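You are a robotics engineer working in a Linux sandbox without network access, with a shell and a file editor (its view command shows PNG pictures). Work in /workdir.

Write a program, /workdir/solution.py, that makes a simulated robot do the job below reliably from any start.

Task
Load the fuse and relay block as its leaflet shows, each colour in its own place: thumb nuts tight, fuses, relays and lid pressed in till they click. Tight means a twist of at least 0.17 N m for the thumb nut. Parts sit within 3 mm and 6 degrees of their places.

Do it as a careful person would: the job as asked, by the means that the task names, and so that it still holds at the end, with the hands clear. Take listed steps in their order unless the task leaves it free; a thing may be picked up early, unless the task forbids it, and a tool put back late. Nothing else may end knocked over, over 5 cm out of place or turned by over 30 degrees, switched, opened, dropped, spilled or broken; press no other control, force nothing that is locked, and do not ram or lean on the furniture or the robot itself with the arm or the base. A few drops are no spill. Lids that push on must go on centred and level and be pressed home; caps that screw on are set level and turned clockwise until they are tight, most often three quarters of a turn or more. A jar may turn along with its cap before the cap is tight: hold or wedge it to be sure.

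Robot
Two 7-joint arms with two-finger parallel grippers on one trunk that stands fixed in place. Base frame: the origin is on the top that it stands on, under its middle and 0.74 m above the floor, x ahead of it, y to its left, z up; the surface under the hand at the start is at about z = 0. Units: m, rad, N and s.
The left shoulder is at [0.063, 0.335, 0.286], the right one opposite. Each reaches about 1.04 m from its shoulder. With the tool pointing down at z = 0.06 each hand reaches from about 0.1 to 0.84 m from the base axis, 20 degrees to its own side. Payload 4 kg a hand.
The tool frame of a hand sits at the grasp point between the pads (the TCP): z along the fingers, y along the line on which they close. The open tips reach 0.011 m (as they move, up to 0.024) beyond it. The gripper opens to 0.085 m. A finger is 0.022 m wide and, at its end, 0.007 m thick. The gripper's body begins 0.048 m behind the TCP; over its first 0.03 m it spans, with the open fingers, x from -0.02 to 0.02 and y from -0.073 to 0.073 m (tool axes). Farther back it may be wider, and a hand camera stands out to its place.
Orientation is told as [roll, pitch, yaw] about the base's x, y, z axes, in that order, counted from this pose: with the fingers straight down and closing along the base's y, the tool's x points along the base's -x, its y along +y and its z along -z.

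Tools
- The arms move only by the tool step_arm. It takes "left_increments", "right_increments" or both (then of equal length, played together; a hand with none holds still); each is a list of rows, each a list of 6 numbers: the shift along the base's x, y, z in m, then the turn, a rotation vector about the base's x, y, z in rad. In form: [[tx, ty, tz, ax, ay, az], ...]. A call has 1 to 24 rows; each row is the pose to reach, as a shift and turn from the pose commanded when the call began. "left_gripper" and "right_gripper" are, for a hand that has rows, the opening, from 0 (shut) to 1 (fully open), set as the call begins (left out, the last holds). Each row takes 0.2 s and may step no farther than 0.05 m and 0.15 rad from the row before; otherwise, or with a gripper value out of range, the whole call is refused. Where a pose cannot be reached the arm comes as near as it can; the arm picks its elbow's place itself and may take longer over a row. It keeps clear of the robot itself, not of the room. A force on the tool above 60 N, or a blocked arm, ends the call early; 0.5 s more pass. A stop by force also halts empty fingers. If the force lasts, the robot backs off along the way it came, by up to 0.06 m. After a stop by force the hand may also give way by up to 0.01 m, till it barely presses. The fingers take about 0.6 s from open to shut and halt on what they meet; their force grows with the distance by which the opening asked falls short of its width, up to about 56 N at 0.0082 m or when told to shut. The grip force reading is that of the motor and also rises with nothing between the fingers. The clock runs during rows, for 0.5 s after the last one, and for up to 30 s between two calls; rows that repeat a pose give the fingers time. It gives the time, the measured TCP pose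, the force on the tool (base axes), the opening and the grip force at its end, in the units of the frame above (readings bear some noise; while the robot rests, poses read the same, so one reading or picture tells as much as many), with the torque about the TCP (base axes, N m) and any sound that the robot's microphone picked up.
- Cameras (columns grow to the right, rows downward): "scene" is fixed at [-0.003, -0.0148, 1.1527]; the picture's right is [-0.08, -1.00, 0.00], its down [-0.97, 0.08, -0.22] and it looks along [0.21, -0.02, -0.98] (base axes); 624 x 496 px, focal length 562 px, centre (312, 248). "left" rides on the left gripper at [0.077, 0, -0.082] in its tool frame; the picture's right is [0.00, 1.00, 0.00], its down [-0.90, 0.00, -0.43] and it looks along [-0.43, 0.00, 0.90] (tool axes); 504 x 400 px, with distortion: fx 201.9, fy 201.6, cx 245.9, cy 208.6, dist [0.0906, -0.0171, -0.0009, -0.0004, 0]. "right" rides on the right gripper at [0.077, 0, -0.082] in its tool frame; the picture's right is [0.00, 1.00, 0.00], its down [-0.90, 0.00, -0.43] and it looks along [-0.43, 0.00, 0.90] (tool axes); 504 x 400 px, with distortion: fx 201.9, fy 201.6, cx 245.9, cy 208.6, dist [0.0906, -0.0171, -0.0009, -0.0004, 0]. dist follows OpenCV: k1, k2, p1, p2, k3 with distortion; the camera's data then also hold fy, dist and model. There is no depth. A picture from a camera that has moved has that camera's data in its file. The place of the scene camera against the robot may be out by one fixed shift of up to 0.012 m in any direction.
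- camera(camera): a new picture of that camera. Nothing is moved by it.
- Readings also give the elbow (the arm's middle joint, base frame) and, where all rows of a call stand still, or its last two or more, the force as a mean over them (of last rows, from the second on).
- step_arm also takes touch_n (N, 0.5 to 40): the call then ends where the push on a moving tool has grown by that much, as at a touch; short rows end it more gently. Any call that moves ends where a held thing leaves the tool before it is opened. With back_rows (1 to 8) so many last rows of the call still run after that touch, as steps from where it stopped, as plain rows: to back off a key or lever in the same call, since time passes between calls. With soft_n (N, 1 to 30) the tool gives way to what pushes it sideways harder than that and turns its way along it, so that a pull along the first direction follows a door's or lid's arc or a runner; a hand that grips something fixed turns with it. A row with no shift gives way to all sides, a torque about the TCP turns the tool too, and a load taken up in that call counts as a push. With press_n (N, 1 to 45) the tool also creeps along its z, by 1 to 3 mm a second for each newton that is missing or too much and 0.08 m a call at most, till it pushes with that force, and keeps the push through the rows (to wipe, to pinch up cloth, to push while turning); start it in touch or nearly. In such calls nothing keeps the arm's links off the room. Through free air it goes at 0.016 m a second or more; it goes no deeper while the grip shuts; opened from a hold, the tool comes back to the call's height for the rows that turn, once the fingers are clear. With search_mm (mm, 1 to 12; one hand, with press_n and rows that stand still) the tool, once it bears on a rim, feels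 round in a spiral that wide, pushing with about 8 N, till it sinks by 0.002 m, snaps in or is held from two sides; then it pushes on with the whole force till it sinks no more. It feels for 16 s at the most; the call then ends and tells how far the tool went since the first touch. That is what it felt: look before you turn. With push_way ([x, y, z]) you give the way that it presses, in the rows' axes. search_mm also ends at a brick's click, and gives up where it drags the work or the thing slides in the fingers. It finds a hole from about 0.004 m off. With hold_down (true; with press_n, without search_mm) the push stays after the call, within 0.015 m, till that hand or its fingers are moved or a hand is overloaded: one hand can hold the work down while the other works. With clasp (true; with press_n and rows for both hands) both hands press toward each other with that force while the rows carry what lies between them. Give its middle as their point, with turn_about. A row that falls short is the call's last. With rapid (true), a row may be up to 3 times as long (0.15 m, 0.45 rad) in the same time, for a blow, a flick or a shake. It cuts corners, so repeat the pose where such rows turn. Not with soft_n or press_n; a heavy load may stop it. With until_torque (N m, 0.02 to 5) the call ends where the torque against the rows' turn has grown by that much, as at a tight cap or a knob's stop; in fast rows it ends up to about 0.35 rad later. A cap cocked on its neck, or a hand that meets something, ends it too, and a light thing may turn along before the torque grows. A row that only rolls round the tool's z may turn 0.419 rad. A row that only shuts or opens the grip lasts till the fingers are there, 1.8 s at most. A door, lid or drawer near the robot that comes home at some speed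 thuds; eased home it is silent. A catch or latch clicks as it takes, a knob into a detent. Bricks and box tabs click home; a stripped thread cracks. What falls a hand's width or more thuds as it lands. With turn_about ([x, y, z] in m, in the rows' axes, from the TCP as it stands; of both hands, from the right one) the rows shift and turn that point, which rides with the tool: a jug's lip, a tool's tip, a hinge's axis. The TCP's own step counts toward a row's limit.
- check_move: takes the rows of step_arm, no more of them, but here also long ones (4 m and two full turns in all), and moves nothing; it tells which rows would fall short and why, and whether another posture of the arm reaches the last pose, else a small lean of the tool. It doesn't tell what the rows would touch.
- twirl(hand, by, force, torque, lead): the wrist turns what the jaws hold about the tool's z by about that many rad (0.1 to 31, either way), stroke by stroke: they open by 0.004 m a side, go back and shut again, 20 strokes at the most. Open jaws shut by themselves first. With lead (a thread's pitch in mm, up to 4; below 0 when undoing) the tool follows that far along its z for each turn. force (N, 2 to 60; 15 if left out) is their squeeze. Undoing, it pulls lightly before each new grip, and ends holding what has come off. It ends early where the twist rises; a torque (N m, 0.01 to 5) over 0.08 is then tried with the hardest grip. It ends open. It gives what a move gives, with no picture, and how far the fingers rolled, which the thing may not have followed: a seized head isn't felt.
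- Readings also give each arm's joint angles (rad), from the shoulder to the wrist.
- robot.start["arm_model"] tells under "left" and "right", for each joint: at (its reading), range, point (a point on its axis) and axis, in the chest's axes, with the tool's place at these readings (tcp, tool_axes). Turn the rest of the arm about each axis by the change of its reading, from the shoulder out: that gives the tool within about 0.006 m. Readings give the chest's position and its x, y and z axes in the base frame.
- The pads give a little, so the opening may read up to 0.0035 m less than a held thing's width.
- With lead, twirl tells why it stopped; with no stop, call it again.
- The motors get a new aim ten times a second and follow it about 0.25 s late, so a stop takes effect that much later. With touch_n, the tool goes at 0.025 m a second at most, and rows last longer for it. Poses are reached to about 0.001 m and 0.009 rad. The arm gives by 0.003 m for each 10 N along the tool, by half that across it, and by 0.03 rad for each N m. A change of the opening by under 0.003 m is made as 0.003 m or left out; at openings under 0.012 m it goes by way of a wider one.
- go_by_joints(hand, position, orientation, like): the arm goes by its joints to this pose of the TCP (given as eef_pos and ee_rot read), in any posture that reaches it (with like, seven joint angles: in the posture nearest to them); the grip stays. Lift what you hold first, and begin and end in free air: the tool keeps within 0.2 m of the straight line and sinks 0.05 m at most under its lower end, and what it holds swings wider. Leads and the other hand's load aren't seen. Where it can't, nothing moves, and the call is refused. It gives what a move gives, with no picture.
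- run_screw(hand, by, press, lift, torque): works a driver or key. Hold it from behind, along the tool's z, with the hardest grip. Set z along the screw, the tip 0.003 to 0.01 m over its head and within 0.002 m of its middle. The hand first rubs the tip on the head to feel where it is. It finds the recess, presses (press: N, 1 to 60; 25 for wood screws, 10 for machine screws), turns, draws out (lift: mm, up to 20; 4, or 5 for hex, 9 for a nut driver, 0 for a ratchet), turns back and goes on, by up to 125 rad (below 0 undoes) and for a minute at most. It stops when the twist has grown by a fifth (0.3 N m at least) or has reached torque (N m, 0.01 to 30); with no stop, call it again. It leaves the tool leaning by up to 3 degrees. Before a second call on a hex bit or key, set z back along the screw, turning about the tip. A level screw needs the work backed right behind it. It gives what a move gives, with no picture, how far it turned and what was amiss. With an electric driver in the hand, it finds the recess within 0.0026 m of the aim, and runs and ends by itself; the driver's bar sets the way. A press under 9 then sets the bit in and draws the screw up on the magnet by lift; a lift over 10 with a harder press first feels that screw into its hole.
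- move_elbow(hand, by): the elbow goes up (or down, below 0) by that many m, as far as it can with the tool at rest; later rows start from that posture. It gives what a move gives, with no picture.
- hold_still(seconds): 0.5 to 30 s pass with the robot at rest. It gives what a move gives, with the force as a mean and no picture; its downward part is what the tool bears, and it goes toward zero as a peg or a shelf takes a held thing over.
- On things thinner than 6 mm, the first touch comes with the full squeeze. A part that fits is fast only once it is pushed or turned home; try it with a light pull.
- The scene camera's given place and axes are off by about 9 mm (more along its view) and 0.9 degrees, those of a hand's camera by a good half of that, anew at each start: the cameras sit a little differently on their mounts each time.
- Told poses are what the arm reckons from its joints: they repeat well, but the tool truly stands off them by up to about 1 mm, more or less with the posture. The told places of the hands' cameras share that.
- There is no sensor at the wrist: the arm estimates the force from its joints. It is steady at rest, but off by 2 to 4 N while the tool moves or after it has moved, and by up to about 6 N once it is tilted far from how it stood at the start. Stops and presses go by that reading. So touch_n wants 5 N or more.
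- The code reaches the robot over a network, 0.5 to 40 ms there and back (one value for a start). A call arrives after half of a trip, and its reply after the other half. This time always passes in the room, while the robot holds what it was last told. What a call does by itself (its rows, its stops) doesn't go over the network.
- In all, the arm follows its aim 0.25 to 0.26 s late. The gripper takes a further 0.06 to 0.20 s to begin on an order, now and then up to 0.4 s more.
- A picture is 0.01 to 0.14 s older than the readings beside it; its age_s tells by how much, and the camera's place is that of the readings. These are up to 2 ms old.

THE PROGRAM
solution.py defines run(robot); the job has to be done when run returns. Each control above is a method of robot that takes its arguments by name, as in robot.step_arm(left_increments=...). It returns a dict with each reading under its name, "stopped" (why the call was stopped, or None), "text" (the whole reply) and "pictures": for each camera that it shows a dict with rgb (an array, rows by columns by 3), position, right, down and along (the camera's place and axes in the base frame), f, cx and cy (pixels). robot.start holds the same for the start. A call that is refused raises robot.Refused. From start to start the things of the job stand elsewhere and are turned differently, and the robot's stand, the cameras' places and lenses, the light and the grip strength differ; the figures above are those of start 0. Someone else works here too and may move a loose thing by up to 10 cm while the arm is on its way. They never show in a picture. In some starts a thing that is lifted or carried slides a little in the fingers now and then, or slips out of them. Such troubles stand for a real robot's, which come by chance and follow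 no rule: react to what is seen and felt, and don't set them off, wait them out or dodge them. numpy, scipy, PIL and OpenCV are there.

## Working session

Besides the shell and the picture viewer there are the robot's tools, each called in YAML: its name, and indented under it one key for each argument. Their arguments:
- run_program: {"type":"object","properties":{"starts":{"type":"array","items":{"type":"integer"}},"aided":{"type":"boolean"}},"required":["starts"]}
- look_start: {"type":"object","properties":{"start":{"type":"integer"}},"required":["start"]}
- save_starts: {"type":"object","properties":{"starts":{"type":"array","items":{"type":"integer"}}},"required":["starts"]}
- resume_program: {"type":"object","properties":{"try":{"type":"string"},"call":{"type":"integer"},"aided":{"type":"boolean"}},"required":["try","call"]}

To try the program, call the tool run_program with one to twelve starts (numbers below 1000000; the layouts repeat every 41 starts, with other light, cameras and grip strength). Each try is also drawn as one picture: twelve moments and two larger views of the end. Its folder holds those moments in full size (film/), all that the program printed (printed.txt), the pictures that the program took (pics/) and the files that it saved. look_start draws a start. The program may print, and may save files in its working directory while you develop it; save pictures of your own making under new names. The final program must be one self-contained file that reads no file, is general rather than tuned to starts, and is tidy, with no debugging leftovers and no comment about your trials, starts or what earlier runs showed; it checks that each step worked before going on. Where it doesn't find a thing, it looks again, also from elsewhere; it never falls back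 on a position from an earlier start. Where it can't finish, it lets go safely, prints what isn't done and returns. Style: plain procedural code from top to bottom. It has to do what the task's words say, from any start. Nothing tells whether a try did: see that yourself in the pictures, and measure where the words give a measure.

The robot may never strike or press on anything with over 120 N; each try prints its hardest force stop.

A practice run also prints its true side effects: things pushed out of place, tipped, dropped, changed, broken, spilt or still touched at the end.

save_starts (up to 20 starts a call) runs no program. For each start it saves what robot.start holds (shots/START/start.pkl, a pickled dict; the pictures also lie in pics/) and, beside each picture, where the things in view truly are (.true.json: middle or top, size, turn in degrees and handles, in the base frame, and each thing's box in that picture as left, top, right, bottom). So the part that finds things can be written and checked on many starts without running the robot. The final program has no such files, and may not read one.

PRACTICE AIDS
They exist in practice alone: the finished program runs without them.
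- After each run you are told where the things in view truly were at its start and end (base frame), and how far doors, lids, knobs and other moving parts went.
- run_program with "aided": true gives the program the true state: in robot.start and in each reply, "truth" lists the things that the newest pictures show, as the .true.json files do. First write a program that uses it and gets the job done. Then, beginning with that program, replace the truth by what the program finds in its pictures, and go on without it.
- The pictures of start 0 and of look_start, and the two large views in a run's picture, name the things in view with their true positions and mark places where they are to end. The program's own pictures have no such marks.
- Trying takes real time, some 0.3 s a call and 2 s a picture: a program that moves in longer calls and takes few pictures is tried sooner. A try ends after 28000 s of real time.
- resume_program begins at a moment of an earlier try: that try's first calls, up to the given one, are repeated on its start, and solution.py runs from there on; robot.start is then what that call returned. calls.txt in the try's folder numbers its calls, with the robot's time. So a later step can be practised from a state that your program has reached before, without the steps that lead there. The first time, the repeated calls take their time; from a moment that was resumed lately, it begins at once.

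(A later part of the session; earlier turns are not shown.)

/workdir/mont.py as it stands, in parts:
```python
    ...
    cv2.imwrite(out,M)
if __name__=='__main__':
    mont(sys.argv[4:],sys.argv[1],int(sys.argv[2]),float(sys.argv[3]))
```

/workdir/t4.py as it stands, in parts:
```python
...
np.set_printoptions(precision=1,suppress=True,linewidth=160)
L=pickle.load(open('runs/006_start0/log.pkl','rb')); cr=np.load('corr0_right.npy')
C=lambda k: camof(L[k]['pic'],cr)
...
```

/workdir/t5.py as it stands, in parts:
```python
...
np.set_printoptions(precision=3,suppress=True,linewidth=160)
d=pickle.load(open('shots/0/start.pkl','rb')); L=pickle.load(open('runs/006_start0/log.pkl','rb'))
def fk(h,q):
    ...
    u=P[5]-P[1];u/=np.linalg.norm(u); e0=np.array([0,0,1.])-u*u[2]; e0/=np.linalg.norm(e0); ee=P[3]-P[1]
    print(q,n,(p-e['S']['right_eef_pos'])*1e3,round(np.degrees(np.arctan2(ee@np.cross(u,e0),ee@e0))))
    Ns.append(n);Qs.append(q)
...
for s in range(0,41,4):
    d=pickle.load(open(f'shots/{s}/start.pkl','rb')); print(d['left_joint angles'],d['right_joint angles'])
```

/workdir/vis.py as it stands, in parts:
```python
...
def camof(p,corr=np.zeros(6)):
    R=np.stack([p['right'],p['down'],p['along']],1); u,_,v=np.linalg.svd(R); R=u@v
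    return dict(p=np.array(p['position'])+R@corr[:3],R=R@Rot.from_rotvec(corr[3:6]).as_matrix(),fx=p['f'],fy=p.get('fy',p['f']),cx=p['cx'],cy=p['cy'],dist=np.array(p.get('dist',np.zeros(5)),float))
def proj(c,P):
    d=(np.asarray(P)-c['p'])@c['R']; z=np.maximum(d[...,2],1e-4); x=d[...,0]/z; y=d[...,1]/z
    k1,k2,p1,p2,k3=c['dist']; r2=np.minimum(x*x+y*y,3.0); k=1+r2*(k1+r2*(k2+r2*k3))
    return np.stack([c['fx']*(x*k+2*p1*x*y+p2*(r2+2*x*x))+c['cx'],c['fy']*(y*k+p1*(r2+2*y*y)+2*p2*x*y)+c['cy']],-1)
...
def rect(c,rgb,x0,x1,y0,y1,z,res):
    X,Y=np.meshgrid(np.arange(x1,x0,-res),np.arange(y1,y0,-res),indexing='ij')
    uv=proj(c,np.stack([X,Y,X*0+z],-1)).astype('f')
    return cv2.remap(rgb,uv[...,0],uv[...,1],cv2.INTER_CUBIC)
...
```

```bash
cd /workdir; cat > t6.py <<'E'
from vis import *
L=pickle.load(open('runs/006_start0/log.pkl','rb'))
R0=np.diag([-1.,1.,-1.])
ims=[]
for k,ax,off in((26,0,0),(27,1,0),(29,1,0)):
    e=L[k]; c=camof(e['pic']); R=Rot.from_euler('xyz',e['S']['right_ee_rot']).as_matrix()@R0; p=np.array(e['S']['right_eef_pos'])
    res=.0005; Z,U=np.meshgrid(np.arange(-.36,.03,res),np.arange(-.13,.13,res),indexing='ij')
    P=p+Z[...,None]*R[:,2]+U[...,None]*R[:,ax]
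    print((c['p']-p)@R)
    uv=proj(c,P).astype('f'); im=cv2.remap(e['pic']['rgb'],uv[...,0],uv[...,1],cv2.INTER_CUBIC)
    im=(255*(im/255.)**0.55).astype(np.uint8)[...,::-1].copy()
    for z in np.arange(-.36,.03,.02): y=int(round((z+.36)/res)); im[y,::4]=(0,255,255); cv2.putText(im,'%d'%round(z*1e3),(0,y),0,.4,(0,0,255))
    for u in np.arange(-.12,.13,.02): x=int(round((u+.13)/res)); im[::4,x]=(0,255,255); cv2.putText(im,'%d'%round(u*1e3),(x-10,10),0,.4,(0,0,255))
    ims.append(im)
cv2.imwrite('v/a.png',np.hstack(ims))
E
python3 t6.py
```

```text
[ 0.03893812  0.2864     -0.06902226]
[-0.28679742  0.0379185  -0.06807766]
[-0.28659814  0.03801934 -0.06817825]
```

View /workdir/v/a.png

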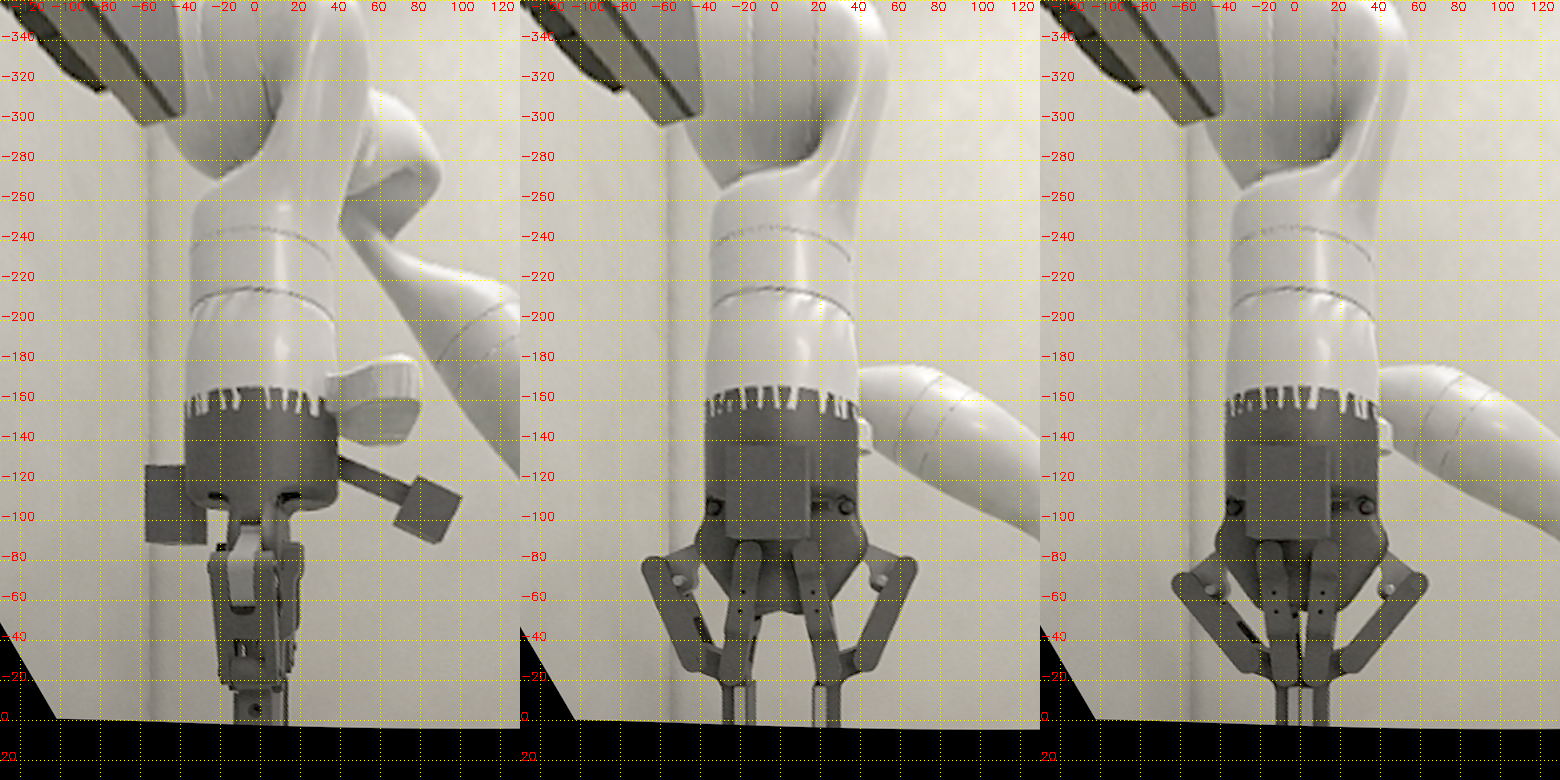

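```bash
cd /workdir; cat > t7.py <<'E'
from vis import *
import json
np.set_printoptions(precision=1,suppress=True,linewidth=160)
cr=np.load('corr0_right.npy')
def load(run,n):
    p=json.load(open(f'runs/{run}/pics/{n}.json')); p['rgb']=cv2.imread(f'runs/{run}/pics/{n}.png')[...,::-1].copy(); return p
def grid(im,x1,y1,res,step=.02):
    im=(255*(im/255.)**0.8).astype(np.uint8)[...,::-1].copy()
    for y in np.arange(np.floor(y1/step)*step,-1,-step):
        u=int(round((y1-y)/res)); cv2.line(im,(u,0),(u,8),(0,255,255)); cv2.putText(im,'%d'%round(y*1e3),(u-10,20),0,.33,(0,255,255))
    for x in np.arange(np.floor(x1/step)*step,-.3,-step):
        u=int(round((x1-x)/res)); cv2.line(im,(0,u),(8,u),(0,255,255)); cv2.putText(im,'%d'%round(x*1e3),(10,u+3),0,.33,(0,255,255))
    return im
if __name__=='__main__':
  P=[load('005_start0','%03d_right'%k) for k in (8,10,13,15,17,20)]; C=[camof(p,cr) for p in P]
  def sheet(c,rgb,q,res=.001,W=(.2,-.26),H=(.36,-.02)):
    V,U=np.meshgrid(np.arange(H[0],H[1],-res),np.arange(W[0],W[1],-res),indexing='ij')
    X=np.stack([q[0]+V*np.cos(q[1]),U,V*np.sin(q[1])],-1); uv=proj(c,X).astype('f')
    im=cv2.remap(rgb,uv[...,0],uv[...,1],cv2.INTER_CUBIC); return im,(uv[...,1]<245)&(uv[...,1]>0)&(uv[...,0]>0)&(uv[...,0]<503)|((abs(uv[...,0]-250)<65)&(uv[...,1]<345)&(uv[...,1]>0))
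  best=[]
  for x0 in np.arange(.46,.52,.002):
    for a in np.radians(np.arange(40,70,1.)):
        I=[sheet(c,p['rgb'],(x0,a),.002,(.12,-.2),(.2,.01)) for c,p in zip(C,P)]
        g=np.array([i[0].mean(2) for i in I]); m=np.array([i[1] for i in I]); g=np.array([i-cv2.GaussianBlur(i,(0,0),4) for i in g])*m
        best.append((((g.sum(0)**2).sum()-(g**2).sum())/((g**2).sum(0)*(m.sum(0)-1)).sum(),x0,np.degrees(a)))
  print(sorted(best)[-3:]); _,x0,a=max(best)
  a_=[grid(sheet(C[k],P[k]['rgb'],(x0,np.radians(a)),.0007)[0],.36,.2,.0007) for k in(0,5)]
  p=load('005_start0','000_right'); b=grid(rect(camof(p,cr),p['rgb'],.15,.53,-.6,-.14,.02,.0007),.53,-.14,.0007)
  p2=load('005_start0','027_right'); b2=grid(rect(camof(p2,cr),p2['rgb'],.15,.53,-.6,-.14,.02,.0007),.53,-.14,.0007)
  cv2.imwrite('v/a.png',np.vstack([np.hstack(a_)[:,:1314],np.hstack([b,b2])[:,:1314]]))
E
python3 t7.py
```

```text
[(np.float64(0.8739963109703105), np.float64(0.47400000000000003), np.float64(59.00000000000001)), (np.float64(0.8767617082155427), np.float64(0.47400000000000003), np.float64(59.99999999999999)), (np.float64(0.8825473108693256), np.float64(0.47600000000000003), np.float64(61.0))]
```

View /workdir/v/a.png

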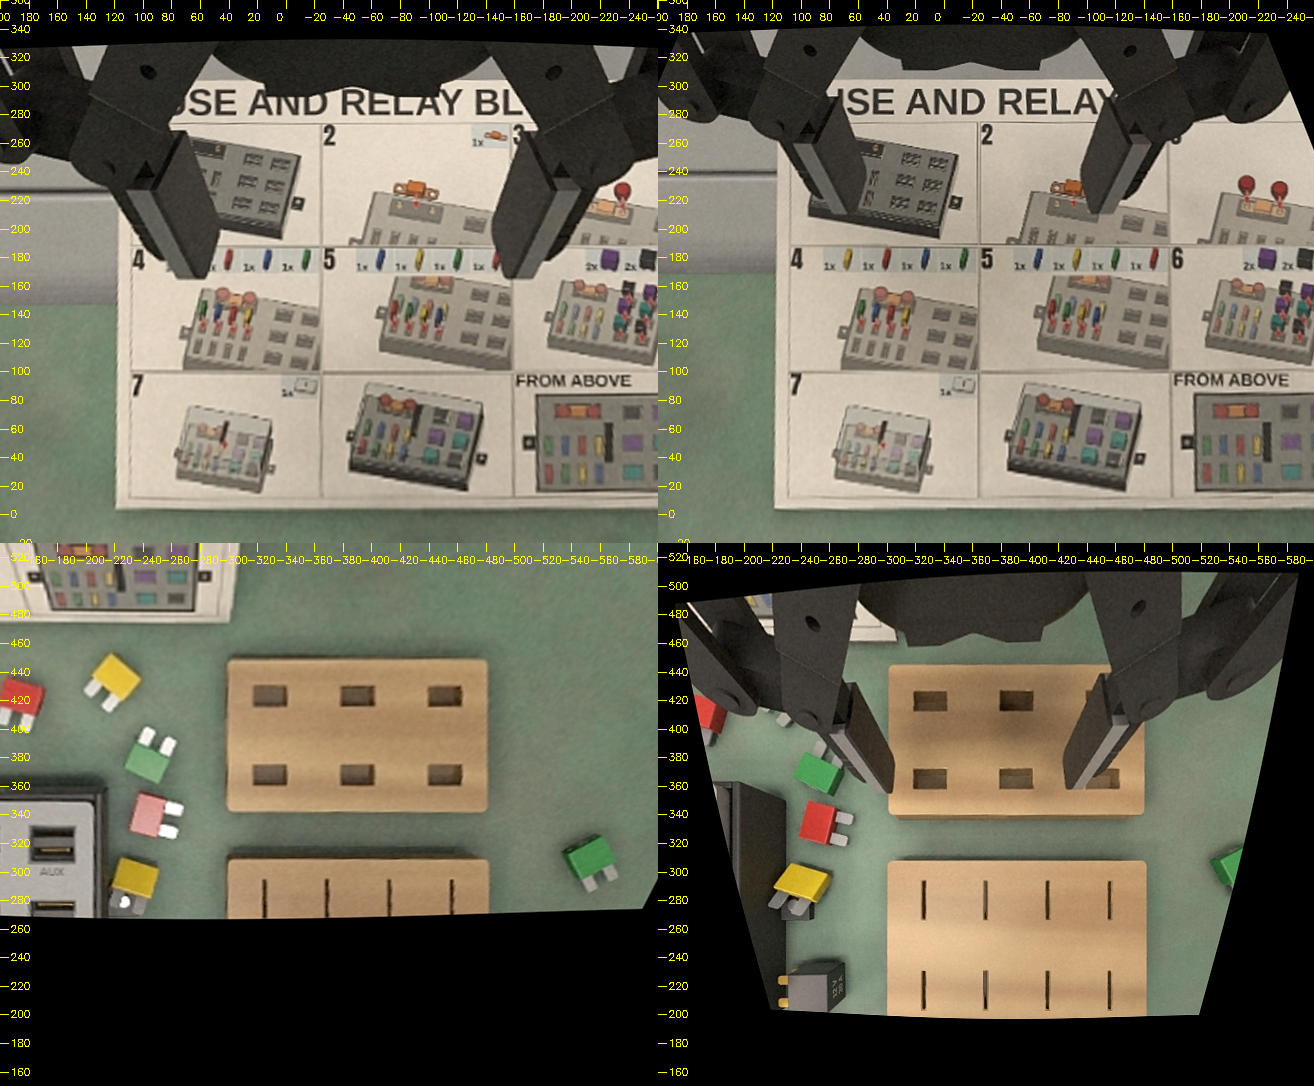

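```bash
cd /workdir; cat > t8.py <<'E'
from vis import *
ims=[]
for s in (3,26,20,22):
    p=pickle.load(open(f'shots/{s}/start.pkl','rb'))['pictures']['scene']; c=camof(p)
    res=.0012; Z,X=np.meshgrid(np.arange(.75,-.04,-res),np.arange(.22,-.3,-res),indexing='ij')
    uv=proj(c,np.stack([X,X*0,Z],-1)).astype('f'); im=cv2.remap(p['rgb'],uv[...,0],uv[...,1],cv2.INTER_CUBIC)
    im=(255*(im/255.)**0.7).astype(np.uint8)[...,::-1].copy()
    for z in np.arange(0,.75,.05): y=int(round((.75-z)/res)); im[y,::4]=(0,255,255); cv2.putText(im,'%d'%round(z*1e3),(0,y),0,.4,(0,0,255))
    for x in np.arange(-.25,.21,.05): u=int(round((.22-x)/res)); im[::4,u]=(0,255,255); cv2.putText(im,'%d'%round(x*1e3),(u-10,10),0,.4,(0,0,255))
    ims.append(im)
from t7 import grid
b=[]
for s,z in ((0,.085),(5,.085),(10,.085),(13,.085)):
    p=pickle.load(open(f'shots/{s}/start.pkl','rb'))['pictures']['scene']; b.append(grid(rect(camof(p),p['rgb'],-.13,.13,-.1302,.13,z,.0006),.13,.13,.0006))
cv2.imwrite('v/a.png',np.vstack([np.hstack(ims),np.hstack(b)]))
E
python3 t8.py
```

```text
(no output)
```

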